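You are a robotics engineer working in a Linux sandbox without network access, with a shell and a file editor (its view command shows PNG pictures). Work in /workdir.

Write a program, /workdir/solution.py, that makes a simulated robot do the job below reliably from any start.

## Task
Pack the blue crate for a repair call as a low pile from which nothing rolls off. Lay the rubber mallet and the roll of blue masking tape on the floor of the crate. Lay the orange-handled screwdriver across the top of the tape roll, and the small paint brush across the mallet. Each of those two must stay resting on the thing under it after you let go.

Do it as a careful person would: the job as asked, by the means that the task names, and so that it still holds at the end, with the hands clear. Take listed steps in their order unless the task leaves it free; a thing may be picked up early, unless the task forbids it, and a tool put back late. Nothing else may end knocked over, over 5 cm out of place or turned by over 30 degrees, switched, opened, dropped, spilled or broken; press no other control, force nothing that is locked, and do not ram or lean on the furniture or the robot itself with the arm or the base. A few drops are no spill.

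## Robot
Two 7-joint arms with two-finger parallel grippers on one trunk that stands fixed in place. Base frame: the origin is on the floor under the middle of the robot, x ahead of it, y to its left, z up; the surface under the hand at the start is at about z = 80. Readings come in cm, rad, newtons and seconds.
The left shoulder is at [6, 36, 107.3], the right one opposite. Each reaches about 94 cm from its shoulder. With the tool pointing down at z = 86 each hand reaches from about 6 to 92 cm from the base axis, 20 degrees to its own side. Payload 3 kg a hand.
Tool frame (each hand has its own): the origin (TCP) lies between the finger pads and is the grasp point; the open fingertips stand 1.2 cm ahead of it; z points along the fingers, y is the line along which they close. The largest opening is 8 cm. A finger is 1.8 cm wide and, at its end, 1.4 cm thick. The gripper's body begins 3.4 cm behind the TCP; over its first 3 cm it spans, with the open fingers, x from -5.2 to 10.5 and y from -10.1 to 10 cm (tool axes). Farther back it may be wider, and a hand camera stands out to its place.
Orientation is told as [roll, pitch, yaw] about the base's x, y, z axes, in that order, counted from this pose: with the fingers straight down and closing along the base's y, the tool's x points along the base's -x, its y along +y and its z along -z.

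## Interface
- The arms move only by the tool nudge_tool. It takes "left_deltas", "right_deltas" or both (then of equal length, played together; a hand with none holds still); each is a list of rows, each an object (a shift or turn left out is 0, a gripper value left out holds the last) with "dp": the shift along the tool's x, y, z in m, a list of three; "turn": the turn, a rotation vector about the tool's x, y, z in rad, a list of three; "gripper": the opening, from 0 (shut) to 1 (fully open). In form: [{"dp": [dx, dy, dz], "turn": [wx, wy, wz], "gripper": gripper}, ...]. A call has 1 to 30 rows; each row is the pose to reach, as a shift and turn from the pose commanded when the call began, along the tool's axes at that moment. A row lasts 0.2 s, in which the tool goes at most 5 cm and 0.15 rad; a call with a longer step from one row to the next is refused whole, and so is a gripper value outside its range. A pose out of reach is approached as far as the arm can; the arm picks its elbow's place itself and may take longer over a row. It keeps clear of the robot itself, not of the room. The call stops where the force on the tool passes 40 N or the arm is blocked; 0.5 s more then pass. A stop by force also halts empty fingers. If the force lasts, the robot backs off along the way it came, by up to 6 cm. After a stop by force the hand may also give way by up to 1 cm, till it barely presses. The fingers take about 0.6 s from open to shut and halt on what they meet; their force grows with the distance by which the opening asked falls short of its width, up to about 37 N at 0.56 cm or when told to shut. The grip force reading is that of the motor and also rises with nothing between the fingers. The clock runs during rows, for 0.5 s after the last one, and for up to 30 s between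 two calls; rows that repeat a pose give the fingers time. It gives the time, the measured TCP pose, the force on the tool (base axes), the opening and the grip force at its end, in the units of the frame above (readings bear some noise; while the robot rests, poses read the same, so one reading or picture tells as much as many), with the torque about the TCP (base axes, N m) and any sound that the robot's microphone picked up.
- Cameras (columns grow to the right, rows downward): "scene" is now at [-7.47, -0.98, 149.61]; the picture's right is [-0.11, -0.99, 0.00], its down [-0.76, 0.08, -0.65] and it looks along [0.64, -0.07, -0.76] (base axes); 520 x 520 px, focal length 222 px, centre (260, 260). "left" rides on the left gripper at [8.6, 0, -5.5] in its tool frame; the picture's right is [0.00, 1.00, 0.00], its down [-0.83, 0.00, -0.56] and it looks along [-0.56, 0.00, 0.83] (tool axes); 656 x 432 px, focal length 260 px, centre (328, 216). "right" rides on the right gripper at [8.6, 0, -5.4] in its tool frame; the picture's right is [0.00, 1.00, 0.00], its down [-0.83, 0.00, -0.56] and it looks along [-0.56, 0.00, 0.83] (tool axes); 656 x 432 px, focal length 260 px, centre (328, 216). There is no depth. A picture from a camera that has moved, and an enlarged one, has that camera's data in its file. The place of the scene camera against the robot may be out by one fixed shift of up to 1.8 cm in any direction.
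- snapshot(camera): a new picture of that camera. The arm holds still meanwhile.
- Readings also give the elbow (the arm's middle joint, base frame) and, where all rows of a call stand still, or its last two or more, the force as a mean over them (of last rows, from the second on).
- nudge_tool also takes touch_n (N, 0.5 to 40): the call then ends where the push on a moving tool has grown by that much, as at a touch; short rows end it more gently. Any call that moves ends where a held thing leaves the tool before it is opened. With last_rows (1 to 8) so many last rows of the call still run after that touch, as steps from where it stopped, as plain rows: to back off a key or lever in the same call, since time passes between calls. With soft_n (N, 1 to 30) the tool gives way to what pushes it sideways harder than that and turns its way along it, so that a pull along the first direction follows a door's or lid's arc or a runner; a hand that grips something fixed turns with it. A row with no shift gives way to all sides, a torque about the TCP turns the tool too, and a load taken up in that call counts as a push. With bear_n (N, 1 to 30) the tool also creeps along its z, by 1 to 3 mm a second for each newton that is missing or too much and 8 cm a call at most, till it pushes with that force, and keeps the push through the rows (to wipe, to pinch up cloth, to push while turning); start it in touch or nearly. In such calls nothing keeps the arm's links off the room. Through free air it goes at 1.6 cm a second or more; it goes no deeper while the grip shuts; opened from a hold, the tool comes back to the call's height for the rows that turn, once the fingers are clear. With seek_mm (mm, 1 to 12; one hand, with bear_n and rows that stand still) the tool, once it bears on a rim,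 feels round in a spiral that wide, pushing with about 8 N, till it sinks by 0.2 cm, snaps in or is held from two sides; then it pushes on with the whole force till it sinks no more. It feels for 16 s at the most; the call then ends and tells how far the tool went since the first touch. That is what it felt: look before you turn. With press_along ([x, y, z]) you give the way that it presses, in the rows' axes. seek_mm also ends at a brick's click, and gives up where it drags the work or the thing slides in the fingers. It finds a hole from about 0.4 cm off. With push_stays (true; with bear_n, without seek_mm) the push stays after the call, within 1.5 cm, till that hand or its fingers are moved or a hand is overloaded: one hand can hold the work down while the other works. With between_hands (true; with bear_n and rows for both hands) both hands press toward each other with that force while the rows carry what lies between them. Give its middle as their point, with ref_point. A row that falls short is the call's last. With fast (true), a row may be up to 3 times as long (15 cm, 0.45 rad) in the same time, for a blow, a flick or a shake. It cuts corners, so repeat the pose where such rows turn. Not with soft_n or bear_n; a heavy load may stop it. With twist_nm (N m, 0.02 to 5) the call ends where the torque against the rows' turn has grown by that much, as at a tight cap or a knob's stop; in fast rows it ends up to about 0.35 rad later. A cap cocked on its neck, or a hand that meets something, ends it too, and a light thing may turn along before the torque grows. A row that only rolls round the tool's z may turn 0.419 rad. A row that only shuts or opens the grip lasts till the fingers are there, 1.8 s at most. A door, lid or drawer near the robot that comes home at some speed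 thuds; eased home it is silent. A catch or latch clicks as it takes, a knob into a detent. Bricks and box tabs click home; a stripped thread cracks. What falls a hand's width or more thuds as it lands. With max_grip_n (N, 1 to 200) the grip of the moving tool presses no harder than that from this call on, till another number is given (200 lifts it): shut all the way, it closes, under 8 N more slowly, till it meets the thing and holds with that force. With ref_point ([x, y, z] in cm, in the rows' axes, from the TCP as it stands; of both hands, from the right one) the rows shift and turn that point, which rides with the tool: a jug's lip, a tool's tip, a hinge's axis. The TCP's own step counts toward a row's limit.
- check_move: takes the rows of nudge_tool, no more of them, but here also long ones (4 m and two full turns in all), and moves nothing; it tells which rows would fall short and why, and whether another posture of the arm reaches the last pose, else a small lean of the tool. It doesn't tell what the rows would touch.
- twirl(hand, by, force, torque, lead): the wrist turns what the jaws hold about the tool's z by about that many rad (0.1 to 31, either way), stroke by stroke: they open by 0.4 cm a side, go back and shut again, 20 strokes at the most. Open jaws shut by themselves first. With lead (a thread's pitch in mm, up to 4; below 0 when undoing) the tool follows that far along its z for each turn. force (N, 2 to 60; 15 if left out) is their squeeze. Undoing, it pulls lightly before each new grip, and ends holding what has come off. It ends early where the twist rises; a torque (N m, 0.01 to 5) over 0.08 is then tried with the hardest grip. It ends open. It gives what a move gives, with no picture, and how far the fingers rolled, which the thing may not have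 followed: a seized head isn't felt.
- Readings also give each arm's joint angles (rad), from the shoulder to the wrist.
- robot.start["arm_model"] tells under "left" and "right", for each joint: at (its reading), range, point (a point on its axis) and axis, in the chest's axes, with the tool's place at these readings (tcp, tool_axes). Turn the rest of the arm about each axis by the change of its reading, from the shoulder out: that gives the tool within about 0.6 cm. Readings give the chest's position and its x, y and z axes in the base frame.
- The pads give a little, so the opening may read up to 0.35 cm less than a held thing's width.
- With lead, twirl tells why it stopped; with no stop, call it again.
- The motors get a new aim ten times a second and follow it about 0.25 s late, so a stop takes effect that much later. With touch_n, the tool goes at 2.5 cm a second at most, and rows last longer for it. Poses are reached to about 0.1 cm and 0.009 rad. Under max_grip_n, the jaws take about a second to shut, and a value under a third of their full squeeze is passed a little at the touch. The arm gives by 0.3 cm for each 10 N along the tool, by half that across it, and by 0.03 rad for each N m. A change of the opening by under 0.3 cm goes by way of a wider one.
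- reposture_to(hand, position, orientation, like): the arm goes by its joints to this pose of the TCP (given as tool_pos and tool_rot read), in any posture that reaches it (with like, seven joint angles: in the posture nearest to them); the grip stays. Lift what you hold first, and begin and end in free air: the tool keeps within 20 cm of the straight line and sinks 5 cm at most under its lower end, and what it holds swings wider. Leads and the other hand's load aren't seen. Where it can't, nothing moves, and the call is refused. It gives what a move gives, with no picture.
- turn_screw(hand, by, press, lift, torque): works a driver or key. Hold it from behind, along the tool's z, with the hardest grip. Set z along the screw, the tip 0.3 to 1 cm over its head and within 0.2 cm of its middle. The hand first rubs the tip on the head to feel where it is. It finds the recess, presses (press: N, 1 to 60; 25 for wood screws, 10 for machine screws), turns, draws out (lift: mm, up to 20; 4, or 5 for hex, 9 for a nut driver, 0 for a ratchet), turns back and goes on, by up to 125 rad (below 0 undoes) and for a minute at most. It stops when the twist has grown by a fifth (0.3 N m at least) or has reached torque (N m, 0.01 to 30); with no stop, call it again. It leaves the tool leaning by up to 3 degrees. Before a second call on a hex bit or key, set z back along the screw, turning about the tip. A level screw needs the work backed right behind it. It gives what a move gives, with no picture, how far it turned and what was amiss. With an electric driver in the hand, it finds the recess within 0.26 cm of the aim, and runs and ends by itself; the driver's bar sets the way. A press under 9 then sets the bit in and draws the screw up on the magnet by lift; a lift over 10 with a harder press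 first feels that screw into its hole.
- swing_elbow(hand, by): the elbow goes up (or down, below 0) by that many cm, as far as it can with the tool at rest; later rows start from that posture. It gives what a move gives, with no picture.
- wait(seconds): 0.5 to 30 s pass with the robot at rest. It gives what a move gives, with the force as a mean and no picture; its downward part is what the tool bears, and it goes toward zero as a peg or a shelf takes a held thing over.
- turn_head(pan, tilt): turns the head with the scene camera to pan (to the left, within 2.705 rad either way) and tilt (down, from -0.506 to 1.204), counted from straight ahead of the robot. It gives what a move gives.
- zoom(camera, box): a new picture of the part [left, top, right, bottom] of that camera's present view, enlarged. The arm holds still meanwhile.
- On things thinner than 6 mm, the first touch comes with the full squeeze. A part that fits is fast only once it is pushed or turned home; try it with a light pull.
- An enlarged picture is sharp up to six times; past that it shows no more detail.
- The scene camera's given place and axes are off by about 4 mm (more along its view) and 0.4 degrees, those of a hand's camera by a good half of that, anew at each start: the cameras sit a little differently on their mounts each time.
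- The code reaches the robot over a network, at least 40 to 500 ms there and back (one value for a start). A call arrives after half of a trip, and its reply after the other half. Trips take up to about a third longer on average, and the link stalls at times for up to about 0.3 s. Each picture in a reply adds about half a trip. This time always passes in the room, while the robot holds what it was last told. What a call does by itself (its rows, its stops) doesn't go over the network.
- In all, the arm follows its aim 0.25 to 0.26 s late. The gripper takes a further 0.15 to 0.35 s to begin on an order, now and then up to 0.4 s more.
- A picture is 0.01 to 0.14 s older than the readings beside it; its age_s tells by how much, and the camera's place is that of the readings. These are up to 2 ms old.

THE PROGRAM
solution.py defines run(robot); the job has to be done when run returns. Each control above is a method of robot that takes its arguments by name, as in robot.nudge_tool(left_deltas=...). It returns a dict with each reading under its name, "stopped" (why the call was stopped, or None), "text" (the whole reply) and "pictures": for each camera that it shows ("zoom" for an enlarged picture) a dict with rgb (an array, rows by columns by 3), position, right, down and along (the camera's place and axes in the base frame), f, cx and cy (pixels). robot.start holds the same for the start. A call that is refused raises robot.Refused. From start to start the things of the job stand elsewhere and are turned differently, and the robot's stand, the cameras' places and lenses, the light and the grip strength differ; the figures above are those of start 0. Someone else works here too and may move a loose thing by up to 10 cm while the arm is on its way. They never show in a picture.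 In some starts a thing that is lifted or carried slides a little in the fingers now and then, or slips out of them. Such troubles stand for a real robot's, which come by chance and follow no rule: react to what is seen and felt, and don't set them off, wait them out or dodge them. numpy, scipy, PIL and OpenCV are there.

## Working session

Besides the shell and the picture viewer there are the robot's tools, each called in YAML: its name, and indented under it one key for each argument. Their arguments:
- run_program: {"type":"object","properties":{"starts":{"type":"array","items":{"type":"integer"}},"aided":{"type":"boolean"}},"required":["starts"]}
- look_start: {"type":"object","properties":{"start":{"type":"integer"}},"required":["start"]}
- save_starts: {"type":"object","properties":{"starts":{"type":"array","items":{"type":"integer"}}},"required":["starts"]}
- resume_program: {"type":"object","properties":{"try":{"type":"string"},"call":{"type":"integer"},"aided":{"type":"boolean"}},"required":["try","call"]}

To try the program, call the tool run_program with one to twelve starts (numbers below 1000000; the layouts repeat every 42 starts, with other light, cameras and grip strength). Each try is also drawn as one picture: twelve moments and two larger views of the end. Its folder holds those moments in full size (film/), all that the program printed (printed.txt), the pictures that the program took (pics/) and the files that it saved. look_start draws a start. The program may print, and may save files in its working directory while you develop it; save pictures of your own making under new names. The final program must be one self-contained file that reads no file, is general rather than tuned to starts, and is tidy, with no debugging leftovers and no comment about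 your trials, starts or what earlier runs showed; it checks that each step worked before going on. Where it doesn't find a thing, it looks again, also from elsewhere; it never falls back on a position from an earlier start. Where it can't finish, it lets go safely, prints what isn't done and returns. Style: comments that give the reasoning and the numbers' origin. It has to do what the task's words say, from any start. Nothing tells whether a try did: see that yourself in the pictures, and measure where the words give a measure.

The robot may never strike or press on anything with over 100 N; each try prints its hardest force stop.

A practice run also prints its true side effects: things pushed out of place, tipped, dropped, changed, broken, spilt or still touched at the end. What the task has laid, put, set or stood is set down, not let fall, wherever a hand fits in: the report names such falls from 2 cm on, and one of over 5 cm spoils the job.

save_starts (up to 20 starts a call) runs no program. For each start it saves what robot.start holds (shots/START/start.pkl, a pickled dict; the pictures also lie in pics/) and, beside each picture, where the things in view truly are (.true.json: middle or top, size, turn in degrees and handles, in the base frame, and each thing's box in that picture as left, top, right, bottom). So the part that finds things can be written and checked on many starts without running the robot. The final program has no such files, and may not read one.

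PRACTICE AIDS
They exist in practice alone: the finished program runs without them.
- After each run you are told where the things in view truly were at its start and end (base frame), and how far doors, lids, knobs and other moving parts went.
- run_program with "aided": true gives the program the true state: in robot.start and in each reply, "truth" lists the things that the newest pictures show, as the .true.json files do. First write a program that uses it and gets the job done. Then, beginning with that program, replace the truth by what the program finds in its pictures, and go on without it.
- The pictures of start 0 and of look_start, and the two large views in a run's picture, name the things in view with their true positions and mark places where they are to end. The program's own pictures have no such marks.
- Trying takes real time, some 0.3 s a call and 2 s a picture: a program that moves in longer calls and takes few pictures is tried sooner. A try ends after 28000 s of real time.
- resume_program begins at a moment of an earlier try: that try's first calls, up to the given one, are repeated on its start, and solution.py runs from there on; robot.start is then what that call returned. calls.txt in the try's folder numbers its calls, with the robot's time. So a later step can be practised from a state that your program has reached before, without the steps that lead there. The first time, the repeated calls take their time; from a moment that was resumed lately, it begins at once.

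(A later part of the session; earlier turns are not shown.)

run_program:
  starts: [42,43,44,45,46,47,48,49,50,51,52,53]

```text
start 42: the program ran to its end; ended at 294 s after 135 calls; force stops 0; side effects: none; picture: runs/029_start42/film.png
truly, at the start (base frame, cm): rubber mallet middle [65.9, 20.0, 82.9], turned -180.0 degrees; blue crate top [62.2, -8.6, 80.6], turned 80.0 degrees; masking tape middle [65.9, 32.0, 81.2], turned 90.0 degrees; cross screwdriver middle [97.1, -46.9, 81.5], turned 0.0 degrees; paint brush middle [59.4, -35.2, 80.6], turned -172.0 degrees; blue crate middle [62.2, -8.6, 87.5], turned 80.0 degrees
truly, at the end (base frame, cm): rubber mallet middle [58.4, -7.3, 83.5], turned 59.0 degrees; blue crate top [62.2, -8.6, 80.6], turned 80.0 degrees; masking tape middle [63.0, -16.9, 81.8], turned 93.0 degrees; cross screwdriver middle [64.9, -19.4, 84.1], turned -52.0 degrees; paint brush middle [60.3, -3.9, 84.4], turned -29.0 degrees
Packed: mallet and tape on the floor of the crate, screwdriver on the tape, brush on the mallet.

start 43: the program ran to its end; ended at 358 s after 155 calls; force stops 0; side effects: none; picture: runs/029_start43/film.png
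truly, at the start (base frame, cm): rubber mallet middle [71.0, 19.2, 82.9], turned 3.0 degrees; blue crate top [73.8, -13.2, 80.6], turned 148.0 degrees; masking tape middle [76.1, 32.0, 81.2], turned 90.0 degrees; cross screwdriver middle [78.3, -49.7, 81.5], turned 34.0 degrees; paint brush middle [53.3, -42.5, 80.6], turned 173.0 degrees; blue crate middle [73.8, -13.2, 87.5], turned 148.0 degrees
truly, at the end (base frame, cm): rubber mallet middle [76.1, -9.6, 83.5], turned -53.0 degrees; blue crate top [73.8, -13.2, 80.6], turned 148.0 degrees; masking tape middle [66.0, -10.8, 81.8], turned 76.0 degrees; cross screwdriver middle [65.6, -7.6, 84.1], turned 98.0 degrees; paint brush middle [78.3, -12.0, 84.3], turned -142.0 degrees
Trying again: the screwdriver lies elsewhere now.
Trying again: the screwdriver lies elsewhere now.
Packed: mallet and tape on the floor of the crate, screwdriver on the tape, brush on the mallet.

start 44: the program ran to its end; ended at 265 s after 123 calls; force stops 0; side effects: none; picture: runs/029_start44/film.png
truly, at the start (base frame, cm): rubber mallet middle [75.9, 30.0, 82.9], turned -180.0 degrees; blue crate top [67.1, 3.1, 80.6], turned 14.0 degrees; masking tape middle [69.4, 43.8, 81.2], turned 166.0 degrees; cross screwdriver middle [87.2, -27.0, 81.5], turned -28.0 degrees; paint brush middle [58.1, -37.0, 80.6], turned 28.0 degrees; blue crate middle [67.1, 3.1, 87.5], turned 14.0 degrees
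truly, at the end (base frame, cm): rubber mallet middle [66.2, 7.2, 83.5], turned -7.0 degrees; blue crate top [67.1, 3.1, 80.6], turned 14.0 degrees; masking tape middle [60.2, -1.1, 81.8], turned 171.0 degrees; cross screwdriver middle [63.3, -1.9, 84.1], turned -15.0 degrees; paint brush middle [69.3, 6.6, 84.3], turned 84.0 degrees
Packed: mallet and tape on the floor of the crate, screwdriver on the tape, brush on the mallet.

start 45: the program ran to its end; ended at 390 s after 183 calls; force stops 0; side effects: none; picture: runs/029_start45/film.png
truly, at the start (base frame, cm): rubber mallet middle [72.2, 17.9, 82.9], turned 4.0 degrees; blue crate top [67.5, -10.1, 80.6], turned 162.0 degrees; masking tape middle [55.5, 33.8, 81.2], turned 2.0 degrees; cross screwdriver middle [86.5, -40.5, 81.5], turned -23.0 degrees; paint brush middle [66.6, -48.7, 80.6], turned -64.0 degrees; blue crate middle [67.5, -10.1, 87.5], turned 162.0 degrees; wound stator middle [104.3, -19.8, 97.2], turned 89.0 degrees; wound stator middle [104.3, -15.4, 100.9], turned 88.0 degrees; wound stator middle [104.5, -24.2, 93.5], turned 179.0 degrees; wound stator middle [104.3, -11.0, 104.6], turned 89.0 degrees
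truly, at the end (base frame, cm): rubber mallet middle [69.1, -6.2, 83.5], turned -39.0 degrees; blue crate top [67.5, -10.1, 80.6], turned 162.0 degrees; masking tape middle [58.9, -10.2, 81.8], turned 0.0 degrees; cross screwdriver middle [60.9, -12.8, 84.1], turned -52.0 degrees; paint brush middle [71.7, -7.9, 84.3], turned -128.0 degrees
Trying again: the mallet is not where it was.
Trying again: the mallet lies elsewhere now.
Trying again: the mallet lies elsewhere now.
Trying again: the screwdriver lies elsewhere now.
Packed: mallet and tape on the floor of the crate, screwdriver on the tape, brush on the mallet.

start 46: the program ran to its end; ended at 745 s after 294 calls; force stops 0; side effects: none; picture: runs/029_start46/film.png
truly, at the start (base frame, cm): rubber mallet middle [81.9, 20.0, 82.9], turned -180.0 degrees; blue crate top [74.5, -16.0, 80.6], turned 2.0 degrees; masking tape middle [81.9, 32.0, 81.2], turned 90.0 degrees; cross screwdriver middle [89.3, -46.2, 81.5], turned 52.0 degrees; paint brush middle [59.9, -49.3, 80.6], turned -48.0 degrees; blue crate middle [74.5, -16.0, 87.5], turned 2.0 degrees
truly, at the end (base frame, cm): rubber mallet middle [78.9, -10.9, 83.5], turned -27.0 degrees; blue crate top [78.4, -14.7, 80.6], turned -6.0 degrees; masking tape middle [70.2, -16.8, 81.8], turned 79.0 degrees; cross screwdriver middle [67.7, -18.6, 83.3], turned -141.0 degrees; paint brush middle [81.7, -12.6, 84.3], turned 64.0 degrees
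Trying again: the mallet slipped out of the fingers.
Trying again: the screwdriver slipped out of the fingers.
Trying again: the screwdriver cannot be put there as it is held.
Trying again: the screwdriver slipped out of the fingers.
Trying again: the hand touched something over the screwdriver.
Trying again: the brush cannot be put there as it is held.
Packed: mallet and tape on the floor of the crate, screwdriver on the tape, brush on the mallet.

start 47: the program ran to its end; ended at 96 s after 42 calls; force stops 0; side effects: none; picture: runs/029_start47/film.png
truly, at the start (base frame, cm): rubber mallet middle [77.8, 15.9, 82.9], turned 9.0 degrees; blue crate top [65.1, -18.1, 80.6], turned -105.0 degrees; masking tape middle [81.9, 31.2, 81.2], turned -80.0 degrees; cross screwdriver middle [92.7, -45.8, 81.5], turned -65.0 degrees; paint brush middle [52.8, -53.5, 80.6], turned 174.0 degrees; blue crate middle [65.1, -18.1, 87.5], turned -105.0 degrees; wound stator middle [104.3, -19.8, 97.2], turned 89.0 degrees; wound stator middle [104.5, -24.2, 93.5], turned 179.0 degrees
truly, at the end (base frame, cm): rubber mallet middle [61.0, -17.1, 83.5], turned -84.0 degrees; blue crate top [65.1, -18.1, 80.6], turned -105.0 degrees; masking tape middle [75.2, 32.5, 81.2], turned -79.0 degrees; cross screwdriver middle [92.7, -45.8, 81.5], turned -65.0 degrees; paint brush middle [52.8, -53.5, 80.6], turned 174.0 degrees; wound stator middle [104.5, 28.6, 86.1], turned 91.0 degrees; wound stator middle [104.4, 24.2, 89.8], turned 90.0 degrees; wound stator middle [104.4, 24.2, 82.4], turned 91.0 degrees; wound stator middle [104.4, 19.8, 86.1], turned 90.0 degrees; wound stator middle [104.3, 33.0, 82.4], turned 89.0 degrees; wound stator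 middle [104.4, 19.8, 93.5], turned 180.0 degrees; wound stator middle [104.3, 15.4, 89.8], turned 90.0 degrees; wound stator middle [104.4, 15.4, 82.4], turned 91.0 degrees; wound stator middle [104.3, 15.4, 97.2], turned -180.0 degrees; wound stator middle [104.5, 11.0, 86.1], turned -179.0 degrees; wound stator middle [104.5, 11.0, 93.5], turned 88.0 degrees
cv2.remap(image, col, row, cv2.INTER_LINEAR), cv2.remap(self.open, col, row, cv2.INTER_LINEAR) > 0.99
           ~~~~~~~~~^^^^^^^^^^^^^^^^^^^^^^^^^^^^^^^^^^^
cv2.error: OpenCV(4.12.0) /io/opencv/modules/imgproc/src/imgwarp.cpp:1703: error: (-215:Assertion failed) !_map1.empty() in function 'remap'

start 48: the program ran to its end; ended at 605 s after 224 calls; force stops 0; side effects: none; picture: runs/029_start48/film.png
truly, at the start (base frame, cm): rubber mallet middle [70.8, 18.5, 82.9], turned -178.0 degrees; blue crate top [68.7, -12.9, 80.6], turned -83.0 degrees; masking tape middle [78.3, 33.0, 81.2], turned -89.0 degrees; cross screwdriver middle [97.0, -43.8, 81.5], turned 78.0 degrees; paint brush middle [81.9, -48.4, 80.6], turned 156.0 degrees; blue crate middle [68.7, -12.9, 87.5], turned -83.0 degrees
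truly, at the end (base frame, cm): rubber mallet middle [72.7, -13.0, 83.5], turned -104.0 degrees; blue crate top [68.7, -12.9, 80.6], turned -83.0 degrees; masking tape middle [65.2, -5.3, 81.8], turned -88.0 degrees; cross screwdriver middle [62.6, -3.4, 83.3], turned 142.0 degrees; paint brush middle [71.8, -16.9, 84.4], turned 169.0 degrees
Trying again: the brush slipped out of the fingers.
Trying again: there is less room for the hand at the screwdriver than it seemed.
Packed: mallet and tape on the floor of the crate, screwdriver on the tape, brush on the mallet.

start 49: the program ran to its end; ended at 316 s after 161 calls; force stops 0; side effects: none; picture: runs/029_start49/film.png
truly, at the start (base frame, cm): rubber mallet middle [71.0, 13.7, 82.9], turned -180.0 degrees; blue crate top [81.0, -15.8, 80.6], turned 82.0 degrees; masking tape middle [61.2, 29.1, 81.2], turned 76.0 degrees; cross screwdriver middle [79.7, -46.1, 81.5], turned 14.0 degrees; paint brush middle [58.8, -49.9, 80.6], turned 39.0 degrees; blue crate middle [81.0, -15.8, 87.5], turned 82.0 degrees; wound stator middle [104.3, 15.4, 97.2], turned -180.0 degrees; wound stator middle [104.4, 11.0, 100.9], turned 88.0 degrees; wound stator middle [104.4, 19.8, 93.5], turned 180.0 degrees; wound stator middle [104.5, 6.6, 104.6], turned 91.0 degrees; wound stator middle [104.4, 24.2, 89.8], turned 90.0 degrees; wound stator middle [104.5, 11.0, 93.5], turned 88.0 degrees; wound stator middle [104.3, 6.6, 97.2], turned 91.0 degrees
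truly, at the end (base frame, cm): rubber mallet middle [76.7, -15.8, 83.5], turned -76.0 degrees; blue crate top [81.0, -15.8, 80.6], turned 82.0 degrees; masking tape middle [83.7, -8.5, 81.8], turned 94.0 degrees; cross screwdriver middle [86.6, -6.6, 83.4], turned 36.0 degrees; paint brush middle [77.6, -18.7, 84.3], turned -167.0 degrees
Trying again: the screwdriver slipped out of the fingers.
Trying again: the brush lies elsewhere now.
Packed: mallet and tape on the floor of the crate, screwdriver on the tape, brush on the mallet.

start 50: the program ran to its end; ended at 524 s after 239 calls; force stops 0; side effects: none; picture: runs/029_start50/film.png
truly, at the start (base frame, cm): rubber mallet middle [66.8, 20.0, 82.9], turned -180.0 degrees; blue crate top [74.0, -11.2, 80.6], turned 119.0 degrees; masking tape middle [66.8, 32.0, 81.2], turned 90.0 degrees; cross screwdriver middle [75.8, -42.7, 81.5], turned -21.0 degrees; paint brush middle [51.9, -48.2, 80.6], turned -70.0 degrees; blue crate middle [74.0, -11.2, 87.5], turned 119.0 degrees
truly, at the end (base frame, cm): rubber mallet middle [77.5, -9.4, 83.5], turned -82.0 degrees; blue crate top [74.0, -11.2, 80.6], turned 119.0 degrees; masking tape middle [67.6, -5.5, 81.8], turned 13.0 degrees; cross screwdriver middle [67.6, -8.6, 84.1], turned -88.0 degrees; paint brush middle [78.0, -12.2, 84.3], turned -168.0 degrees
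Trying again: the mallet did not come down where it should.
Trying again: the mallet did not come down where it should.
Trying again: the mallet lies elsewhere now.
Trying again: the tape slipped out of the fingers.
Packed: mallet and tape on the floor of the crate, screwdriver on the tape, brush on the mallet.

start 51: the program ran to its end; ended at 378 s after 186 calls; force stops 0; side effects: none; picture: runs/029_start51/film.png
truly, at the start (base frame, cm): rubber mallet middle [82.3, 25.3, 82.9], turned -97.0 degrees; blue crate top [76.1, -23.3, 80.6], turned -1.0 degrees; masking tape middle [59.3, 10.1, 81.2], turned -9.0 degrees; cross screwdriver middle [91.7, -51.9, 81.5], turned -178.0 degrees; paint brush middle [71.5, -49.6, 80.6], turned -20.0 degrees; blue crate middle [76.1, -23.3, 87.5], turned -1.0 degrees
truly, at the end (base frame, cm): rubber mallet middle [76.2, -19.2, 83.5], turned -22.0 degrees; blue crate top [76.1, -23.3, 80.6], turned -1.0 degrees; masking tape middle [67.9, -26.0, 81.8], turned -33.0 degrees; cross screwdriver middle [70.6, -27.5, 84.1], turned -29.0 degrees; paint brush middle [79.6, -20.4, 84.3], turned -110.0 degrees
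Trying again: the screwdriver lies elsewhere now.
Packed: mallet and tape on the floor of the crate, screwdriver on the tape, brush on the mallet.

start 52: the program ran to its end; ended at 100 s after 42 calls; force stops 0; side effects: none; picture: runs/029_start52/film.png
truly, at the start (base frame, cm): rubber mallet middle [76.0, 15.1, 82.9], turned -180.0 degrees; blue crate top [66.7, -17.1, 80.6], turned 178.0 degrees; masking tape middle [93.3, 30.5, 81.2], turned 117.0 degrees; cross screwdriver middle [69.0, -40.4, 81.5], turned 3.0 degrees; paint brush middle [58.6, -51.8, 80.6], turned 166.0 degrees; blue crate middle [66.7, -17.1, 87.5], turned 178.0 degrees
truly, at the end (base frame, cm): rubber mallet middle [67.2, -21.1, 83.5], turned 20.0 degrees; blue crate top [66.7, -17.1, 80.6], turned 178.0 degrees; masking tape middle [87.9, 27.6, 81.2], turned 120.0 degrees; cross screwdriver middle [69.0, -40.4, 81.5], turned 3.0 degrees; paint brush middle [58.6, -51.8, 80.6], turned 166.0 degrees; wound stator middle [109.3, 33.0, 82.4], turned 89.0 degrees; wound stator middle [109.4, 28.6, 86.1], turned 91.0 degrees; wound stator middle [109.4, 24.2, 89.8], turned 90.0 degrees; wound stator middle [109.4, 24.2, 82.4], turned 91.0 degrees; wound stator middle [109.4, 19.8, 86.1], turned 90.0 degrees; wound stator middle [109.4, 19.8, 93.5], turned 180.0 degrees; wound stator middle [109.3, 15.4, 89.8], turned 90.0 degrees; wound stator middle [109.4, 15.4, 82.4], turned 91.0 degrees; wound stator middle [109.3, 15.4, 97.2], turned -180.0 degrees; wound stator middle [118.6, 27.2, 86.1], turned 89.0 degrees; wound stator middle [109.5, 11.0, 86.1], turned -179.0 degrees
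cv2.remap(image, col, row, cv2.INTER_LINEAR), cv2.remap(self.open, col, row, cv2.INTER_LINEAR) > 0.99
           ~~~~~~~~~^^^^^^^^^^^^^^^^^^^^^^^^^^^^^^^^^^^
cv2.error: OpenCV(4.12.0) /io/opencv/modules/imgproc/src/imgwarp.cpp:1703: error: (-215:Assertion failed) !_map1.empty() in function 'remap'

start 53: the program ran to its end; ended at 378 s after 182 calls; force stops 0; side effects: none; picture: runs/029_start53/film.png
truly, at the start (base frame, cm): rubber mallet middle [82.6, 26.3, 82.9], turned -180.0 degrees; blue crate top [71.0, -5.6, 80.6], turned -110.0 degrees; masking tape middle [68.2, 39.4, 81.2], turned -88.0 degrees; cross screwdriver middle [85.4, -43.5, 81.5], turned 42.0 degrees; paint brush middle [61.7, -46.4, 80.6], turned 170.0 degrees; blue crate middle [71.0, -5.6, 87.5], turned -110.0 degrees
truly, at the end (base frame, cm): rubber mallet middle [66.2, -7.7, 83.5], turned -83.0 degrees; blue crate top [69.9, -8.9, 80.6], turned -104.0 degrees; masking tape middle [74.5, -1.4, 81.8], turned -29.0 degrees; cross screwdriver middle [77.5, 0.5, 84.0], turned 30.0 degrees; paint brush middle [66.9, -10.9, 84.3], turned -172.0 degrees
Trying again: the mallet slipped out of the fingers.
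Trying again: the mallet slipped out of the fingers.
Trying again: the tape slipped out of the fingers.
Packed: mallet and tape on the floor of the crate, screwdriver on the tape, brush on the mallet.
```

```bash
cd /workdir; for s in 47 52; do echo == $s; grep -v -e ' held' -e ' below' -e 'carry z' runs/029_start$s/log.txt | cut -c1-210 | tail -42; done
```

```text
== 47
         ~~~~~~~~~~~~~~~~~~~~~~~~~~~~~~~~~~~~~^^^^^^^^^^^^^^^
  File "solution.py", line 1867, in run
    job.pack()
    ~~~~~~~~^^
  File "solution.py", line 1839, in pack
    self.advance()
    ~~~~~~~~~~~~^^
  File "solution.py", line 1907, in g
    try: r=f(*a,**k)
           ~^^^^^^^^
  File "solution.py", line 1770, in advance
    self.pick(arm, thing, plan)
    ~~~~~~~~~^^^^^^^^^^^^^^^^^^
  File "solution.py", line 1907, in g
    try: r=f(*a,**k)
           ~^^^^^^^^
  File "solution.py", line 1553, in pick
    change = self.come_down(arm, thing, plan.tool, plan.opening)
  File "solution.py", line 1538, in come_down
    if not self.track([view], thing):
           ~~~~~~~~~~^^^^^^^^^^^^^^^
  File "solution.py", line 1459, in track
    moved = [fit for fit in self.search(views, thing, thing.pose) if merit(fit) > max(merit(best) + 0.05, 0.42)]
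                            ~~~~~~~~~~~^^^^^^^^^^^^^^^^^^^^^^^^^^
  File "solution.py", line 1435, in search
    for guess in likeliest([view], thing, perched_at(view, thing, spots, room.crate), 2):
                                          ~~~~~~~~~~^^^^^^^^^^^^^^^^^^^^^^^^^^^^^^^^
  File "solution.py", line 479, in perched_at
    poses = lying_at(view, thing, spots[np.abs(inside_by(spots)) < 10.0] * [1, 1, 0] + [0, 0, RIM_Z])
  File "solution.py", line 469, in lying_at
    spots, yaw = occupied(view, spots, thing.height + 1.0)
                 ~~~~~~~~^^^^^^^^^^^^^^^^^^^^^^^^^^^^^^^^^
  File "solution.py", line 461, in occupied
    solid, seen = view.sample(view.classes[SOLID], spots[None] + [0, 0, height])
                  ~~~~~~~~~~~^^^^^^^^^^^^^^^^^^^^^^^^^^^^^^^^^^^^^^^^^^^^^^^^^^^
  File "solution.py", line 304, in sample
    return cv2.remap(image, col, row, cv2.INTER_LINEAR), cv2.remap(self.open, col, row, cv2.INTER_LINEAR) > 0.99
           ~~~~~~~~~^^^^^^^^^^^^^^^^^^^^^^^^^^^^^^^^^^^
cv2.error: OpenCV(4.12.0) /io/opencv/modules/imgproc/src/imgwarp.cpp:1703: error: (-215:Assertion failed) !_map1.empty() in function 'remap'


[42 96s] END real 150 layings {'mallet': 1, 'tape': 0, 'screwdriver': 0, 'brush': 0}
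== 52
         ~~~~~~~~~~~~~~~~~~~~~~~~~~~~~~~~~~~~~^^^^^^^^^^^^^^^
  File "solution.py", line 1867, in run
    job.pack()
    ~~~~~~~~^^
  File "solution.py", line 1839, in pack
    self.advance()
    ~~~~~~~~~~~~^^
  File "solution.py", line 1907, in g
    try: r=f(*a,**k)
           ~^^^^^^^^
  File "solution.py", line 1770, in advance
    self.pick(arm, thing, plan)
    ~~~~~~~~~^^^^^^^^^^^^^^^^^^
  File "solution.py", line 1907, in g
    try: r=f(*a,**k)
           ~^^^^^^^^
  File "solution.py", line 1553, in pick
    change = self.come_down(arm, thing, plan.tool, plan.opening)
  File "solution.py", line 1538, in come_down
    if not self.track([view], thing):
           ~~~~~~~~~~^^^^^^^^^^^^^^^
  File "solution.py", line 1459, in track
    moved = [fit for fit in self.search(views, thing, thing.pose) if merit(fit) > max(merit(best) + 0.05, 0.42)]
                            ~~~~~~~~~~~^^^^^^^^^^^^^^^^^^^^^^^^^^
  File "solution.py", line 1435, in search
    for guess in likeliest([view], thing, perched_at(view, thing, spots, room.crate), 2):
                                          ~~~~~~~~~~^^^^^^^^^^^^^^^^^^^^^^^^^^^^^^^^
  File "solution.py", line 479, in perched_at
    poses = lying_at(view, thing, spots[np.abs(inside_by(spots)) < 10.0] * [1, 1, 0] + [0, 0, RIM_Z])
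  File "solution.py", line 469, in lying_at
    spots, yaw = occupied(view, spots, thing.height + 1.0)
                 ~~~~~~~~^^^^^^^^^^^^^^^^^^^^^^^^^^^^^^^^^
  File "solution.py", line 461, in occupied
    solid, seen = view.sample(view.classes[SOLID], spots[None] + [0, 0, height])
                  ~~~~~~~~~~~^^^^^^^^^^^^^^^^^^^^^^^^^^^^^^^^^^^^^^^^^^^^^^^^^^^
  File "solution.py", line 304, in sample
    return cv2.remap(image, col, row, cv2.INTER_LINEAR), cv2.remap(self.open, col, row, cv2.INTER_LINEAR) > 0.99
           ~~~~~~~~~^^^^^^^^^^^^^^^^^^^^^^^^^^^^^^^^^^^
cv2.error: OpenCV(4.12.0) /io/opencv/modules/imgproc/src/imgwarp.cpp:1703: error: (-215:Assertion failed) !_map1.empty() in function 'remap'


[42 100s] END real 149 layings {'mallet': 1, 'tape': 0, 'screwdriver': 0, 'brush': 0}
```

```bash
cd /workdir; for s in 46 53; do echo == $s; cut -c1-200 runs/029_start$s/log.txt | grep -v ' below'; done
```

```text
== 46
[9 16s]  see mallet True q0.76/1.00 n9 (82.35,19.55,81.98 y178.9 p-1.6 r0.0) 
[9 16s]  see tape True q0.94/1.00 n9 (82.08,31.39,81.26 y-10.5 p-1.0 r0.4) 
[9 16s]  see screwdriver True q0.64/1.00 n9 (89.05,-46.77,81.31 y53.3 p1.8 r-0.4) 
[9 16s]  see brush True q0.80/1.00 n9 (59.79,-49.38,80.61 y-48.8 p-0.4 r0.1) 
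[9 16s] ADVANCE [[-0.155, -0.391], [0.312, 0.183]]
[10 37s] PICK mallet left c5.1 o5.0 tilt5 (74.86,19.70,82.49 y178.9 p-5.1 r0.0) at [7.5 0.  0.3] stop (70.50,11.50,82.10 y178.9 p-3.4 r0.0)
[13 45s]  see mallet True q0.91/0.66 n1 (81.54,20.20,82.14 y-180.0 p-0.8 r-0.4) 
[16 53s]  see mallet True q0.91/0.50 n1 (81.58,20.14,82.09 y179.9 p-2.3 r-0.2) 
[19 61s]  gripped 2.28 (-7.46,0.03,0.17 y-0.0 p3.4 r0.3)
[21 63s]  held mallet (-7.44,-0.15,0.35 y0.3 p4.3 r0.4) open2.28 
[21 63s]  carry z 87 87 87 87 87 88 turn3 (63.08,11.53,87.76 y178.6 p-7.8 r-0.3)
[23 66s]  held mallet (-7.44,-0.13,0.13 y0.2 p1.9 r0.4) open2.28 
[26 69s]  held mallet (-7.43,-0.15,0.20 y0.2 p1.8 r0.4) open2.28 
[28 76s]    stop  [63.14, 11.66, 82.45] [-0.3, -0.1, -2.4]
[28 76s]  down (70.50,11.50,82.10 y178.9 p-3.4 r0.0) dz-0.13
[33 84s]  see mallet True q0.92/0.64 n1 (70.50,11.69,82.09 y178.9 p-0.7 r-0.3) 
[33 84s] ADVANCE [[0.552, -0.171], [-0.066, -0.464]]
[34 93s] PICK mallet right c2.6 o5.0 tilt4 (63.00,11.83,82.49 y178.9 p-4.2 r-0.3) at [7.5 0.  0.3] stop None
[37 101s]  see mallet True q0.91/0.64 n1 (70.66,11.55,82.08 y178.6 p-1.4 r-0.2) 
[40 109s]  see mallet True q0.72/0.50 n1 (70.70,11.55,82.07 y178.4 p-2.5 r0.0) 
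[43 116s]  gripped 2.29 (-7.47,0.01,0.10 y-0.1 p3.4 r0.3)
[45 119s]  held mallet (-7.45,-0.08,-0.06 y0.0 p1.5 r0.2) open2.29 
[45 119s]  carry z 87 92 94 100 100 100 100 100 100 100 100 100 100 100 100 100 100 100 100 100 100 100 100 100 100 100 100 100 100 100 100 turn162 (81.64,-14.79,100.44 y-19.2 p-5.0 r-0.2)
[46 122s]    stop stopped in row 9 (right hand): the held thing left the tool; the commanded pose is now the measured one [65.69, 8.29, 100.3] [-0.1, 0.0, 0.9]
[46 122s] SETBACK the mallet slipped out of the fingers
[46 122s] FIND mallet
[49 130s]  crate (74.44,-16.33,80.60 y2.0 p-0.0 r0.0) 
[52 136s]  see mallet True q0.82/1.00 n21 (71.77,9.92,81.96 y172.4 p-1.5 r0.2) 
[52 136s] ADVANCE [[-0.223, -0.346], [0.991, -0.405]]
[52 136s] PICK mallet right c2.5 o5.0 tilt5 (64.34,10.91,82.45 y172.4 p-4.9 r0.2) at [ 7.5 -0.   0.3] stop None
[55 148s]  see mallet True q0.92/0.65 n1 (71.23,10.22,82.11 y173.3 p-0.9 r-0.3) 
[58 156s]  see mallet True q0.73/0.50 n1 (71.31,10.19,82.07 y173.2 p-2.5 r-0.1) 
[61 164s]  gripped 2.28 (-7.49,0.15,0.11 y-0.4 p3.5 r0.0)
[63 166s]  held mallet (-7.48,-0.09,0.08 y0.1 p2.5 r-0.0) open2.28 
[63 166s]  carry z 94 94 100 100 100 100 100 100 100 100 100 100 100 100 100 100 100 100 100 100 100 100 100 100 100 100 100 100 100 100 turn167 (81.76,-14.69,100.42 y-19.3 p-5.9 r0.0)
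[66 175s]  held mallet (-7.47,-0.05,0.07 y-0.0 p2.0 r-0.1) open2.28 
[69 184s]  held mallet (-7.47,-0.07,0.09 y-0.1 p2.0 r-0.1) open2.28 
[71 190s]    stop  [81.74, -14.64, 83.06] [1.0, 1.4, -3.3]
[71 190s]  down (74.70,-12.32,82.70 y-19.2 p-3.4 r0.0) dz-0.27
[78 202s]  crate (74.49,-16.28,80.60 y2.0 p-0.0 r0.0) 
[78 202s]  see mallet True q0.86/0.82 n1 (74.75,-12.38,82.65 y-18.7 p-1.2 r0.3) 
[78 202s] ADVANCE [[-0.223, -0.346], [0.85, -0.628]]
[79 207s] STRAIGHTEN right [0.361, -0.899, -0.756, 2.435, -0.56, 1.464, -0.106]
[80 210s]   -> [-0.545, -0.606, -0.082, 2.47, -0.038, 1.278, -0.604]
[80 210s] PICK tape left c1.3 o4.4 tilt6 (79.42,35.27,81.56 y-145.6 p-5.9 r0.4) at [0.  4.7 0.3] stop None
[83 216s]  see tape True q0.99/1.00 n1 (81.71,32.09,81.24 y-7.6 p0.1 r0.0) 
[86 225s]  see tape True q1.00/0.94 n1 (81.80,32.08,81.20 y-2.5 p0.2 r0.1) 
[89 232s]  gripped 1.82 (-0.02,4.74,-0.31 y179.6 p-7.0 r-0.1)
[91 234s]  held tape (0.24,4.66,-0.41 y179.6 p-4.0 r0.5) open1.82 
[91 234s]  carry z 86 86 86 86 86 86 86 99 99 99 99 99 99 99 99 turn3 (64.31,-14.97,99.18 y-147.6 p-4.0 r0.4)
[93 240s]  held tape (0.22,4.66,-0.40 y179.6 p-4.9 r0.3) open1.82 
[96 249s]  held tape (0.14,4.56,-0.41 y179.6 p-4.6 r0.4) open1.82 
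[98 254s]    stop  [64.31, -15.05, 82.16] [0.0, 0.3, -0.6]
[98 254s]  down (66.58,-19.06,81.85 y32.0 p-0.0 r0.0) dz-0.06
[105 267s]  crate (74.34,-16.28,80.60 y2.0 p-0.0 r0.0) 
[105 267s]  see tape True q0.97/1.00 n1 (66.57,-19.02,81.82 y33.4 p-0.3 r0.1) 
[105 267s] ADVANCE [[0.897, -0.309], [-0.545, -0.082]]
[106 274s] STRAIGHTEN left [0.387, -0.864, -0.771, 2.409, -0.564, 1.457, -0.11]
[107 276s]   -> [-0.494, -0.576, -0.113, 2.447, -0.068, 1.271, -0.576]
[107 276s] PICK screwdriver right c3.4 o5.8 tilt10 (85.97,-50.70,82.16 y53.6 p-0.5 r-9.6) at [-5.  -0.   0.7] stop None
[110 284s]  see screwdriver True q0.87/1.00 n1 (89.37,-46.43,81.29 y51.7 p3.2 r-0.1) 
[113 292s]  see screwdriver True q0.90/1.00 n1 (89.22,-46.59,81.27 y51.5 p4.4 r-0.0) 
[116 300s]  gripped 3.18 (5.05,-0.01,-0.96 y0.0 p2.7 r-0.2)
[118 302s]  held screwdriver (4.95,0.00,-1.14 y0.8 p5.1 r-0.2) open3.18 
[118 302s]  carry z 87 87 100 100 100 100 100 100 100 100 100 100 100 100 turn83 (67.96,-20.42,100.31 y133.8 p-1.0 r4.8)
[119 307s]    stop stopped in row 15 (right hand): the held thing left the tool; the commanded pose is now the measured one [78.85, -38.52, 100.22] [-0.5, 0.4, -0.7]
[119 307s] SETBACK the screwdriver slipped out of the fingers
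[119 307s] FIND screwdriver
[122 312s]  crate (74.44,-16.23,80.60 y2.0 p-0.0 r0.0) 
[122 312s]  see screwdriver True q0.78/1.00 n11 (95.87,-45.93,81.30 y64.5 p2.2 r0.2) 
[122 312s] ADVANCE [[-0.494, -0.113], [0.08, 0.229]]
[122 312s] STROKE screwdriver right c18.5 (93.74,-52.65,84.37 y-22.5 p-34.4 r0.0) (89.90,-50.82,84.37 y-22.5 p-34.4 r0.0)
[125 323s]  see screwdriver True q0.74/0.42 n1 (96.03,-45.57,81.28 y64.2 p2.1 r0.0) 
[128 330s]  see screwdriver True q0.82/0.93 n1 (95.97,-45.57,81.24 y62.9 p3.1 r-0.1) 
[130 337s]    stop  [93.67, -52.27, 84.63] [0.0, 1.0, -0.1]
[131 340s]  ended (89.89,-50.22,84.57 y-24.5 p-34.5 r0.2)
[137 351s]  see screwdriver True q0.69/1.00 n1 (94.08,-44.65,81.30 y52.8 p2.3 r-0.4) 
[137 351s] ADVANCE [[-0.494, -0.113], [-0.101, 0.026]]
[137 351s] PICK screwdriver right c8.7 o5.8 tilt29 (90.78,-48.74,82.42 y-121.9 p27.0 r9.6) at [-5.3  0.   0.9] stop None
[141 364s]  see screwdriver True q0.79/1.00 n1 (94.04,-44.45,81.29 y52.3 p2.8 r-0.0) 
[144 372s]  see screwdriver True q0.87/0.97 n1 (94.10,-44.34,81.29 y52.3 p3.2 r-0.0) 
[147 379s]  gripped 3.18 (-4.07,0.08,-3.43 y179.6 p29.9 r-0.2)
[149 381s]  held screwdriver (-3.49,-0.13,-4.22 y-179.5 p40.5 r0.3) open3.18 
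[149 381s]  carry z 89 89 102 102 102 102 102 102 102 102 102 102 102 102 102 102 102 102 102 102 102 102 102 102 102 102 102 turn173 (68.15,-17.30,102.01 y44.8 p36.5 r0.2)
[152 395s]  held screwdriver (-2.80,-0.08,-4.81 y179.8 p50.2 r-0.0) open3.17 
[152 395s] SETBACK the screwdriver cannot be put there as it is held
[154 398s]  held screwdriver (-2.60,-0.09,-4.97 y179.7 p52.9 r-0.0) open3.17 
[154 398s]  carry z 105 105 105 105 105 105 105 105 105 105 105 105 105 105 105 turn91 (62.58,15.35,104.89 y134.8 p50.6 r0.2)
[156 402s]  held screwdriver (-2.61,-0.03,-4.96 y179.3 p52.7 r-0.3) open3.17 
[158 411s]    stop stopped in row 27 (right hand): the held thing left the tool; the commanded pose is now the measured one [62.71, 15.17, 92.51] [-0.2, 0.5, 0.2]
[158 411s] SETBACK the screwdriver slipped out of the fingers
[160 415s] FIND screwdriver
[164 426s]  crate (74.49,-16.18,80.60 y2.0 p-0.0 r0.0) 
[167 431s]  see screwdriver True q0.71/1.00 n25 (61.03,1.27,81.29 y-6.1 p2.8 r-0.0) 
[167 431s] ADVANCE [[-0.494, -0.113], [0.302, 0.342]]
[168 439s] STROKE screwdriver left c13.8 (49.59,-1.88,81.94 y-66.1 p-19.0 r-7.7) (57.02,4.12,81.94 y-66.1 p-19.0 r-7.7)
[172 449s]  see screwdriver True q0.86/0.99 n1 (60.66,1.17,81.32 y-6.2 p3.0 r0.0) 
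[175 457s]  see screwdriver True q0.77/0.87 n1 (60.42,1.31,81.32 y-6.8 p3.8 r-0.0) 
[178 470s]  ended (56.33,4.14,81.85 y-67.2 p-18.7 r-7.4)
[184 481s]  see screwdriver True q0.76/1.00 n1 (66.04,3.91,81.31 y-19.9 p2.4 r0.8) 
[184 481s] ADVANCE [[0.248, 0.297], [-0.267, -0.297]]
[184 481s] STROKE screwdriver left c10.3 (54.10,3.69,81.94 y-88.6 p-19.0 r-7.7) (62.74,7.74,81.94 y-88.6 p-19.0 r-7.7)
[187 491s]  see screwdriver True q0.80/0.95 n1 (65.89,4.18,81.31 y-19.1 p2.6 r0.0) 
[190 499s]  see screwdriver True q0.85/0.66 n1 (65.70,4.32,81.30 y-20.4 p3.7 r-0.1) 
[193 512s]  ended (62.39,8.18,81.81 y-89.4 p-18.9 r-7.4)
[199 524s]  see screwdriver True q0.76/1.00 n1 (71.60,5.51,81.30 y-33.4 p2.6 r0.8) 
[199 524s] ADVANCE [[0.298, 0.188], [-0.267, -0.297]]
[200 529s] PICK screwdriver right c4.8 o5.8 tilt21 (67.45,8.28,81.97 y148.2 p20.3 r3.8) at [-5.   0.   0.4] stop None
[204 542s]  see screwdriver True q0.83/1.00 n1 (71.65,6.07,81.32 y-33.6 p2.5 r-0.0) 
[206 548s]    stop  [67.5, 8.88, 91.16] [0.2, -0.4, 0.2]
[206 548s] SETBACK the hand touched something over the screwdriver
[210 558s]  crate (78.21,-15.03,80.60 y-6.0 p-0.0 r0.0) 
[210 558s] ADVANCE [[-0.171, -0.379], [0.298, -0.017]]
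[210 558s] PICK screwdriver right c10.4 o8.0 tilt21 (66.71,11.39,82.12 y148.3 p20.3 r4.6) at [-7.1  0.   0.6] stop None
[213 566s]  see screwdriver True q0.86/1.00 n1 (71.60,6.06,81.30 y-33.5 p2.5 r0.0) 
[216 574s]  see screwdriver True q0.88/0.83 n1 (71.69,6.03,81.29 y-33.6 p2.8 r-0.0) 
[219 582s]  gripped 3.33 (-6.22,-0.06,-3.28 y179.9 p22.9 r-0.3)
[221 584s]  held screwdriver (-6.22,0.26,-3.64 y177.2 p26.0 r-1.2) open3.24 
[221 584s]  carry z 100 100 100 100 100 100 100 100 100 100 100 100 100 100 100 100 100 100 turn107 (73.23,-14.17,100.45 y39.8 p22.0 r-0.3)
[223 590s]  held screwdriver (-6.20,0.02,-3.78 y178.9 p27.1 r-0.5) open3.15 
[226 598s]  held screwdriver (-6.20,-0.04,-4.00 y179.2 p28.4 r-0.4) open3.15 
[228 603s]    stop  [73.54, -14.05, 85.2] [-0.7, -0.3, 0.4]
[228 603s]  down (67.82,-18.68,84.04 y-142.5 p4.0 r4.6) dz0.09
[235 616s]  crate (78.21,-15.03,80.60 y-6.0 p-0.0 r0.0) 
[235 616s]  see screwdriver True q0.69/0.89 n1 (67.67,-18.62,84.04 y-142.2 p2.9 r-0.1) 
[235 616s] ADVANCE [[-0.171, -0.379], [0.283, -0.01]]
[235 616s] PICK brush right c1.9 o6.1 tilt7 (61.43,-51.25,81.56 y-48.8 p-7.3 r0.1) at [ 2.5 -0.   0.9] stop None
[238 622s]  see brush True q0.85/0.87 n1 (59.74,-49.27,80.60 y-48.8 p0.4 r-0.0) 
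[241 630s]  see brush True q0.82/0.89 n1 (59.68,-49.22,80.60 y-48.8 p0.8 r-0.0) 
[244 638s]  gripped 3.46 (-2.54,0.01,-0.74 y-0.2 p7.0 r0.2)
[246 640s]  held brush (-2.55,-0.04,-0.74 y-0.8 p7.7 r0.1) open3.46 
[246 640s]  carry z 86 86 86 86 94 94 99 99 99 99 99 99 99 99 99 99 99 99 turn113 (82.43,-10.87,99.20 y64.2 p-7.9 r-1.4)
[248 647s]  held brush (-2.61,-0.09,-1.18 y-0.5 p-2.5 r0.1) open3.46 
[248 647s] SETBACK the brush cannot be put there as it is held
[250 650s]  held brush (-2.67,-0.10,-1.25 y-0.5 p-3.5 r0.0) open3.46 
[250 650s]  carry z 102 102 102 102 102 102 102 102 102 102 102 turn61 (64.88,13.72,102.30 y123.9 p3.5 r0.0)
[252 654s]  held brush (-2.76,-0.09,-1.24 y-0.0 p-2.3 r0.1) open3.46 
[256 664s]  held brush (-2.75,-0.07,-1.36 y-0.2 p-2.7 r0.2) open3.46 
[258 670s]    stop  [64.91, 13.87, 82.2] [0.8, -0.2, 1.0]
[258 670s]  down (66.50,11.50,80.60 y123.5 p-0.0 r0.0) dz0.38
[263 678s]  see brush True q0.84/1.00 n1 (66.37,11.64,80.60 y123.2 p0.5 r-0.0) 
[263 678s] ADVANCE [[-0.171, -0.379], [0.515, 0.367]]
[263 678s] PICK brush right c1.4 o6.1 tilt13 (65.02,13.70,81.62 y123.2 p-13.2 r-0.0) at [2.5 0.  1. ] stop None
[266 683s]  see brush True q0.88/0.79 n1 (66.34,11.67,80.59 y123.2 p0.6 r-0.0) 
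[269 691s]  see brush True q0.87/0.87 n1 (66.37,11.63,80.60 y123.2 p0.5 r0.0) 
[272 698s]  gripped 3.47 (-2.63,-0.05,-0.44 y0.3 p13.5 r-0.3)
[274 701s]  held brush (-2.65,-0.12,-0.49 y0.4 p14.3 r-0.3) open3.47 
[274 701s]  carry z 94 99 99 99 99 99 99 99 99 99 99 turn60 (82.50,-10.56,99.27 y63.5 p-14.6 r-0.6)
[276 705s]  held brush (-2.63,-0.16,-0.61 y0.2 p11.9 r-0.4) open3.47 
[279 713s]  held brush (-2.59,-0.10,-0.60 y0.1 p12.8 r-0.1) open3.47 
[281 718s]    stop  [82.65, -10.73, 85.45] [0.1, -0.3, 0.3]
[281 718s]  down (81.65,-12.91,84.08 y64.3 p-0.3 r-1.1) dz0.21
[282 718s]  crossing [0.46 3.06] true  (81.70,-12.93,84.13 y64.2 p-1.4 r-1.0)
[289 732s]  crate (78.27,-14.99,80.60 y-6.0 p-0.0 r0.0) 
[289 732s]  see brush True q0.84/0.65 n1 (81.65,-13.07,84.30 y64.0 p6.9 r-0.9) 
[289 732s] INSPECT
[293 740s]  crate (78.27,-14.99,80.60 y-6.0 p-0.0 r0.0) 
[293 740s]  see mallet True q0.78/0.87 n1 (79.10,-11.12,82.74 y-25.9 p-1.2 r-0.2) 
[293 740s]  see tape True q0.98/0.72 n1 (70.23,-16.89,81.83 y19.8 p0.3 r-0.2) 
[293 740s]  see screwdriver True q0.67/0.87 n1 (67.84,-18.53,83.83 y-142.1 p8.0 r-0.1) 
[293 740s]  see brush True q0.87/0.72 n1 (81.72,-13.05,84.30 y63.7 p8.5 r-1.4) 
[294 745s] END real 918 layings {'mallet': 1, 'tape': 1, 'screwdriver': 1, 'brush': 1}
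== 53
[9 11s]  see mallet True q0.79/1.00 n9 (83.10,26.22,81.99 y-179.8 p-2.7 r-0.1) 
[9 11s]  see tape True q0.98/1.00 n9 (68.44,39.43,81.30 y-66.4 p0.0 r0.9) 
[9 11s]  see screwdriver True q0.68/1.00 n9 (85.41,-43.63,81.31 y41.9 p2.4 r0.0) 
[9 11s]  see brush True q0.86/1.00 n9 (61.88,-46.66,80.62 y170.1 p0.6 r0.3) 
[9 11s] ADVANCE [[-0.201, -0.358], [0.29, 0.319]]
[10 31s] PICK mallet left c1.9 o5.0 tilt7 (76.92,26.20,82.58 y-179.8 p0.8 r6.8) at [6.2 0.  0.3] stop None
[13 38s]  see mallet True q0.92/0.73 n1 (82.48,26.38,82.16 y-179.9 p-3.3 r-0.4) 
[16 45s]  see mallet True q0.90/0.51 n1 (82.50,26.32,82.16 y-180.0 p-4.4 r-0.3) 
[19 50s]  gripped 2.35 (-6.21,-0.10,-0.60 y0.8 p-3.5 r-7.1)
[21 52s]  held mallet (-6.24,0.02,0.13 y-0.1 p3.0 r-7.1) open2.32 
[21 52s]  carry z 101 101 101 101 101 101 101 101 101 101 101 101 turn50 (70.71,-12.05,100.87 y-130.9 p-6.4 r7.0)
[22 55s]    stop stopped in row 11 (left hand): the held thing left the tool; the commanded pose is now the measured one [73.42, 7.59, 100.84] [-0.3, -2.7, -0.1]
[22 55s] SETBACK the mallet slipped out of the fingers
[22 55s] FIND mallet
[26 65s]  crate (70.18,-8.39,80.60 y76.0 p-0.0 r0.0) 
[30 76s]  see mallet True q0.83/0.94 n20 (85.04,25.08,82.26 y-169.8 p-1.5 r-0.2) 
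[30 76s] ADVANCE [[0.332, 0.028], [-0.15, -0.4]]
[30 76s] PICK mallet left c1.8 o5.0 tilt5 (77.67,23.76,82.76 y-169.8 p-5.0 r-0.2) at [7.5 0.  0.3] stop None
[33 87s]  see mallet True q0.90/0.65 n1 (84.86,24.74,82.14 y-170.2 p-3.5 r-0.2) 
[36 93s]  see mallet True q0.79/0.50 n1 (84.80,24.90,82.13 y-169.6 p-4.3 r-0.2) 
[39 98s]  gripped 2.31 (-7.49,0.02,0.18 y-0.1 p3.4 r0.2)
[41 100s]  held mallet (-7.27,0.10,1.84 y-0.4 p16.0 r0.2) open2.31 
[41 100s]  carry z 94 102 102 102 102 102 102 102 102 102 102 102 102 102 102 turn88 (67.08,-15.23,101.79 y-82.4 p-19.5 r-0.3)
[42 103s]    stop stopped in row 8 (left hand): the held thing left the tool; the commanded pose is now the measured one [74.26, 22.24, 100.82] [0.9, -1.2, 0.8]
[42 103s] SETBACK the mallet slipped out of the fingers
[42 103s] FIND mallet
[46 113s]  crate (70.18,-8.39,80.60 y76.0 p-0.0 r0.0) 
[50 123s]  see mallet True q0.88/1.00 n19 (84.56,25.56,82.08 y-170.1 p-3.1 r-0.0) 
[50 123s] ADVANCE [[-0.298, 0.482], [-0.152, -0.396]]
[50 123s] PICK mallet left c1.8 o5.0 tilt7 (77.20,24.28,82.78 y-170.1 p-6.5 r-0.0) at [7.5 0.  0.3] stop None
[53 133s]  see mallet True q0.91/0.63 n1 (84.38,25.72,82.13 y-170.2 p-3.5 r-0.3) 
[56 139s]  see mallet True q0.89/0.50 n1 (84.37,25.71,82.15 y-170.4 p-4.3 r-0.3) 
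[59 145s]  gripped 2.27 (-7.50,-0.03,0.17 y0.2 p3.7 r0.1)
[61 147s]  held mallet (-7.48,-0.04,0.56 y0.3 p6.4 r0.2) open2.27 
[61 147s]  carry z 94 100 100 100 100 100 100 100 100 100 100 100 100 100 100 turn88 (67.14,-15.22,100.42 y-83.1 p-9.8 r-0.2)
[63 151s]  held mallet (-7.48,0.12,0.41 y-0.4 p4.5 r0.1) open2.29 
[66 159s]  held mallet (-7.47,0.10,0.42 y-0.2 p4.0 r0.1) open2.29 
[68 162s]    stop  [67.06, -15.16, 83.58] [0.7, 0.9, -3.3]
[68 162s]  down (66.20,-7.81,82.70 y-82.8 p-3.4 r0.0) dz0.34
[75 171s]  crate (70.03,-8.35,80.60 y75.8 p-0.0 r0.0) 
[75 171s]  see mallet True q0.83/0.82 n1 (66.28,-8.05,82.75 y-82.6 p-2.8 r-0.6) 
[75 171s] ADVANCE [[0.136, 0.63], [-0.152, -0.396]]
[76 175s] PICK tape left c0.7 o4.4 tilt8 (69.15,34.78,81.58 y8.6 p-7.8 r0.3) at [0.  4.7 0.3] stop None
[79 181s]  see tape True q1.00/1.00 n1 (68.25,39.44,81.35 y-68.3 p0.5 r0.7) 
[82 188s]  see tape True q0.98/0.95 n1 (68.26,39.53,81.38 y-72.9 p0.9 r0.3) 
[85 194s]  gripped 1.79 (0.08,4.62,-0.28 y179.8 p-7.0 r-0.0)
[87 196s]  held tape (-0.03,4.65,-0.24 y179.8 p-10.3 r-0.2) open1.79 
[87 196s]  carry z 86 86 86 94 99 99 99 99 99 99 99 99 turn7 (75.68,-5.69,99.08 y16.0 p-10.3 r-0.3)
[88 198s]    stop stopped in row 10 (left hand): the held thing left the tool; the commanded pose is now the measured one [71.66, 17.83, 98.89] [-0.5, -2.4, 0.4]
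[88 198s] SETBACK the tape slipped out of the fingers
[88 198s] FIND tape
[92 208s]  crate (70.12,-8.43,80.60 y76.0 p-0.0 r0.0) 
[96 217s]  see tape True q0.98/1.00 n17 (74.36,18.78,81.29 y-122.2 p1.2 r0.7) 
[96 217s] ADVANCE [[0.059, 0.4], [-0.159, -0.391]]
[96 217s] PICK tape left c1.7 o4.4 tilt6 (69.87,20.17,81.60 y-107.3 p-5.8 r1.0) at [0.  4.7 0.4] stop None
[99 223s]  see tape True q1.00/1.00 n1 (74.13,18.73,81.33 y-125.4 p-1.3 r0.5) 
[102 229s]  see tape True q1.00/0.93 n1 (74.20,18.71,81.38 y-132.9 p-0.3 r0.5) 
[105 235s]  gripped 1.61 (-0.20,4.68,-0.37 y-179.6 p-6.7 r0.1)
[107 237s]  held tape (-0.06,4.72,-0.28 y-179.6 p-9.4 r-0.8) open1.61 
[107 237s]  carry z 99 99 99 99 99 99 99 99 99 99 99 99 99 99 99 99 99 99 99 99 turn123 (75.76,-5.81,99.34 y15.8 p-9.4 r-0.7)
[109 242s]  held tape (0.03,4.71,-0.29 y-179.7 p-10.1 r-0.9) open1.59 
[112 249s]  held tape (0.06,4.73,-0.24 y-179.7 p-9.3 r-1.3) open1.59 
[114 253s]    stop  [75.67, -5.84, 82.55] [0.2, 0.2, -0.7]
[114 253s]  down (74.48,-1.27,81.85 y-164.0 p-0.0 r0.0) dz0.37
[121 263s]  crate (70.20,-8.50,80.60 y75.5 p-0.0 r0.0) 
[121 263s]  see tape True q0.99/1.00 n1 (74.55,-1.42,82.02 y-161.8 p1.2 r-0.1) 
[121 263s] ADVANCE [[0.386, 0.159], [-0.159, -0.391]]
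[122 268s] PICK screwdriver right c2.3 o5.8 tilt5 (81.68,-46.93,81.92 y42.0 p0.1 r-4.6) at [-5.   0.   0.4] stop None
[125 275s]  see screwdriver True q0.87/1.00 n1 (85.24,-43.39,81.31 y41.2 p2.9 r-0.0) 
[128 282s]  see screwdriver True q0.88/1.00 n1 (85.11,-43.49,81.36 y40.9 p3.9 r-0.0) 
[131 288s]  gripped 3.27 (5.11,0.06,-0.55 y0.2 p2.1 r0.1)
[133 290s]  held screwdriver (5.09,0.16,-0.37 y-0.5 p1.1 r0.2) open3.27 
[133 290s]  carry z 87 92 95 100 100 100 100 100 100 100 100 100 100 turn12 (72.86,-2.64,99.76 y30.5 p2.9 r-0.1)
[135 293s]  held screwdriver (4.96,0.07,-0.41 y-1.1 p3.0 r0.2) open3.27 
[138 300s]  held screwdriver (4.85,0.11,-0.47 y-0.7 p4.3 r0.2) open3.16 
[140 303s]    stop  [72.88, -2.39, 84.96] [0.3, 0.3, -0.8]
[140 303s]  down (77.00,0.24,84.04 y30.0 p4.0 r0.0) dz0.47
[147 311s]  crate (70.21,-8.45,80.60 y75.8 p-0.0 r0.0) 
[147 311s]  see screwdriver True q0.67/1.00 n1 (77.07,0.36,84.50 y29.5 p9.4 r0.1) 
[147 311s] ADVANCE [[-0.178, -0.374], [0.55, -0.131]]
[147 311s] PICK brush right c0.2 o6.1 tilt1 (59.41,-46.23,81.48 y170.1 p0.6 r0.3) at [2.5 0.  0.9] stop None
[150 318s]  see brush True q0.84/0.99 n1 (61.85,-46.56,80.63 y169.5 p-0.6 r-0.0) 
[153 324s]  see brush True q0.87/0.97 n1 (61.75,-46.59,80.64 y169.5 p-0.4 r-0.0) 
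[156 330s]  gripped 3.5 (-2.57,-0.01,-0.93 y0.1 p0.3 r-0.4)
[158 332s]  held brush (-2.50,0.13,-0.85 y-0.2 p0.8 r-0.4) open3.5 
[158 332s]  carry z 86 86 94 99 99 99 99 99 99 99 99 turn18 (64.66,-11.04,99.06 y-172.5 p-1.5 r3.2)
[160 335s]  held brush (-2.69,0.20,-1.16 y0.4 p-6.0 r-0.4) open3.47 
[163 341s]  held brush (-2.70,0.16,-1.22 y0.4 p-7.7 r-0.5) open3.47 
[165 345s]    stop  [64.24, -11.19, 85.48] [-0.4, 0.3, 0.5]
[165 345s]  down (67.05,-11.06,84.24 y-172.6 p-0.8 r2.5) dz0.37
[166 345s]  crossing [0.3 3. ] true  (66.80,-11.10,84.34 y-173.2 p-2.3 r2.5)
[168 346s]  crossing [0.43 3.04] true  (66.95,-11.10,84.35 y-173.2 p-2.2 r2.5)
[176 364s]  crate (69.93,-8.74,80.60 y75.5 p-0.0 r0.0) 
[176 364s]  see brush True q0.80/0.79 n1 (67.05,-10.86,84.47 y-172.4 p5.5 r0.6) 
[176 364s] INSPECT
[180 371s]  crate (69.93,-8.95,80.60 y75.8 p-0.0 r0.0) 
[180 371s]  see mallet True q0.85/0.90 n1 (66.10,-7.65,82.78 y-82.6 p-2.5 r0.2) 
[180 371s]  see tape True q0.98/0.61 n1 (74.51,-1.25,81.88 y-162.9 p0.7 r-0.0) 
[180 371s]  see screwdriver True q0.60/1.00 n1 (77.26,0.33,84.30 y28.9 p5.1 r-0.3) 
[180 371s]  see brush True q0.83/0.81 n1 (66.97,-10.78,84.44 y-172.3 p5.7 r-0.5) 
[181 376s] STRAIGHTEN right [0.161, -0.752, -0.625, 2.433, -0.421, 1.381, -0.239]
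[182 378s]   -> [-0.532, -0.592, -0.082, 2.457, -0.052, 1.278, -0.583]
[182 378s] END real 528 layings {'mallet': 1, 'tape': 1, 'screwdriver': 1, 'brush': 1}
```

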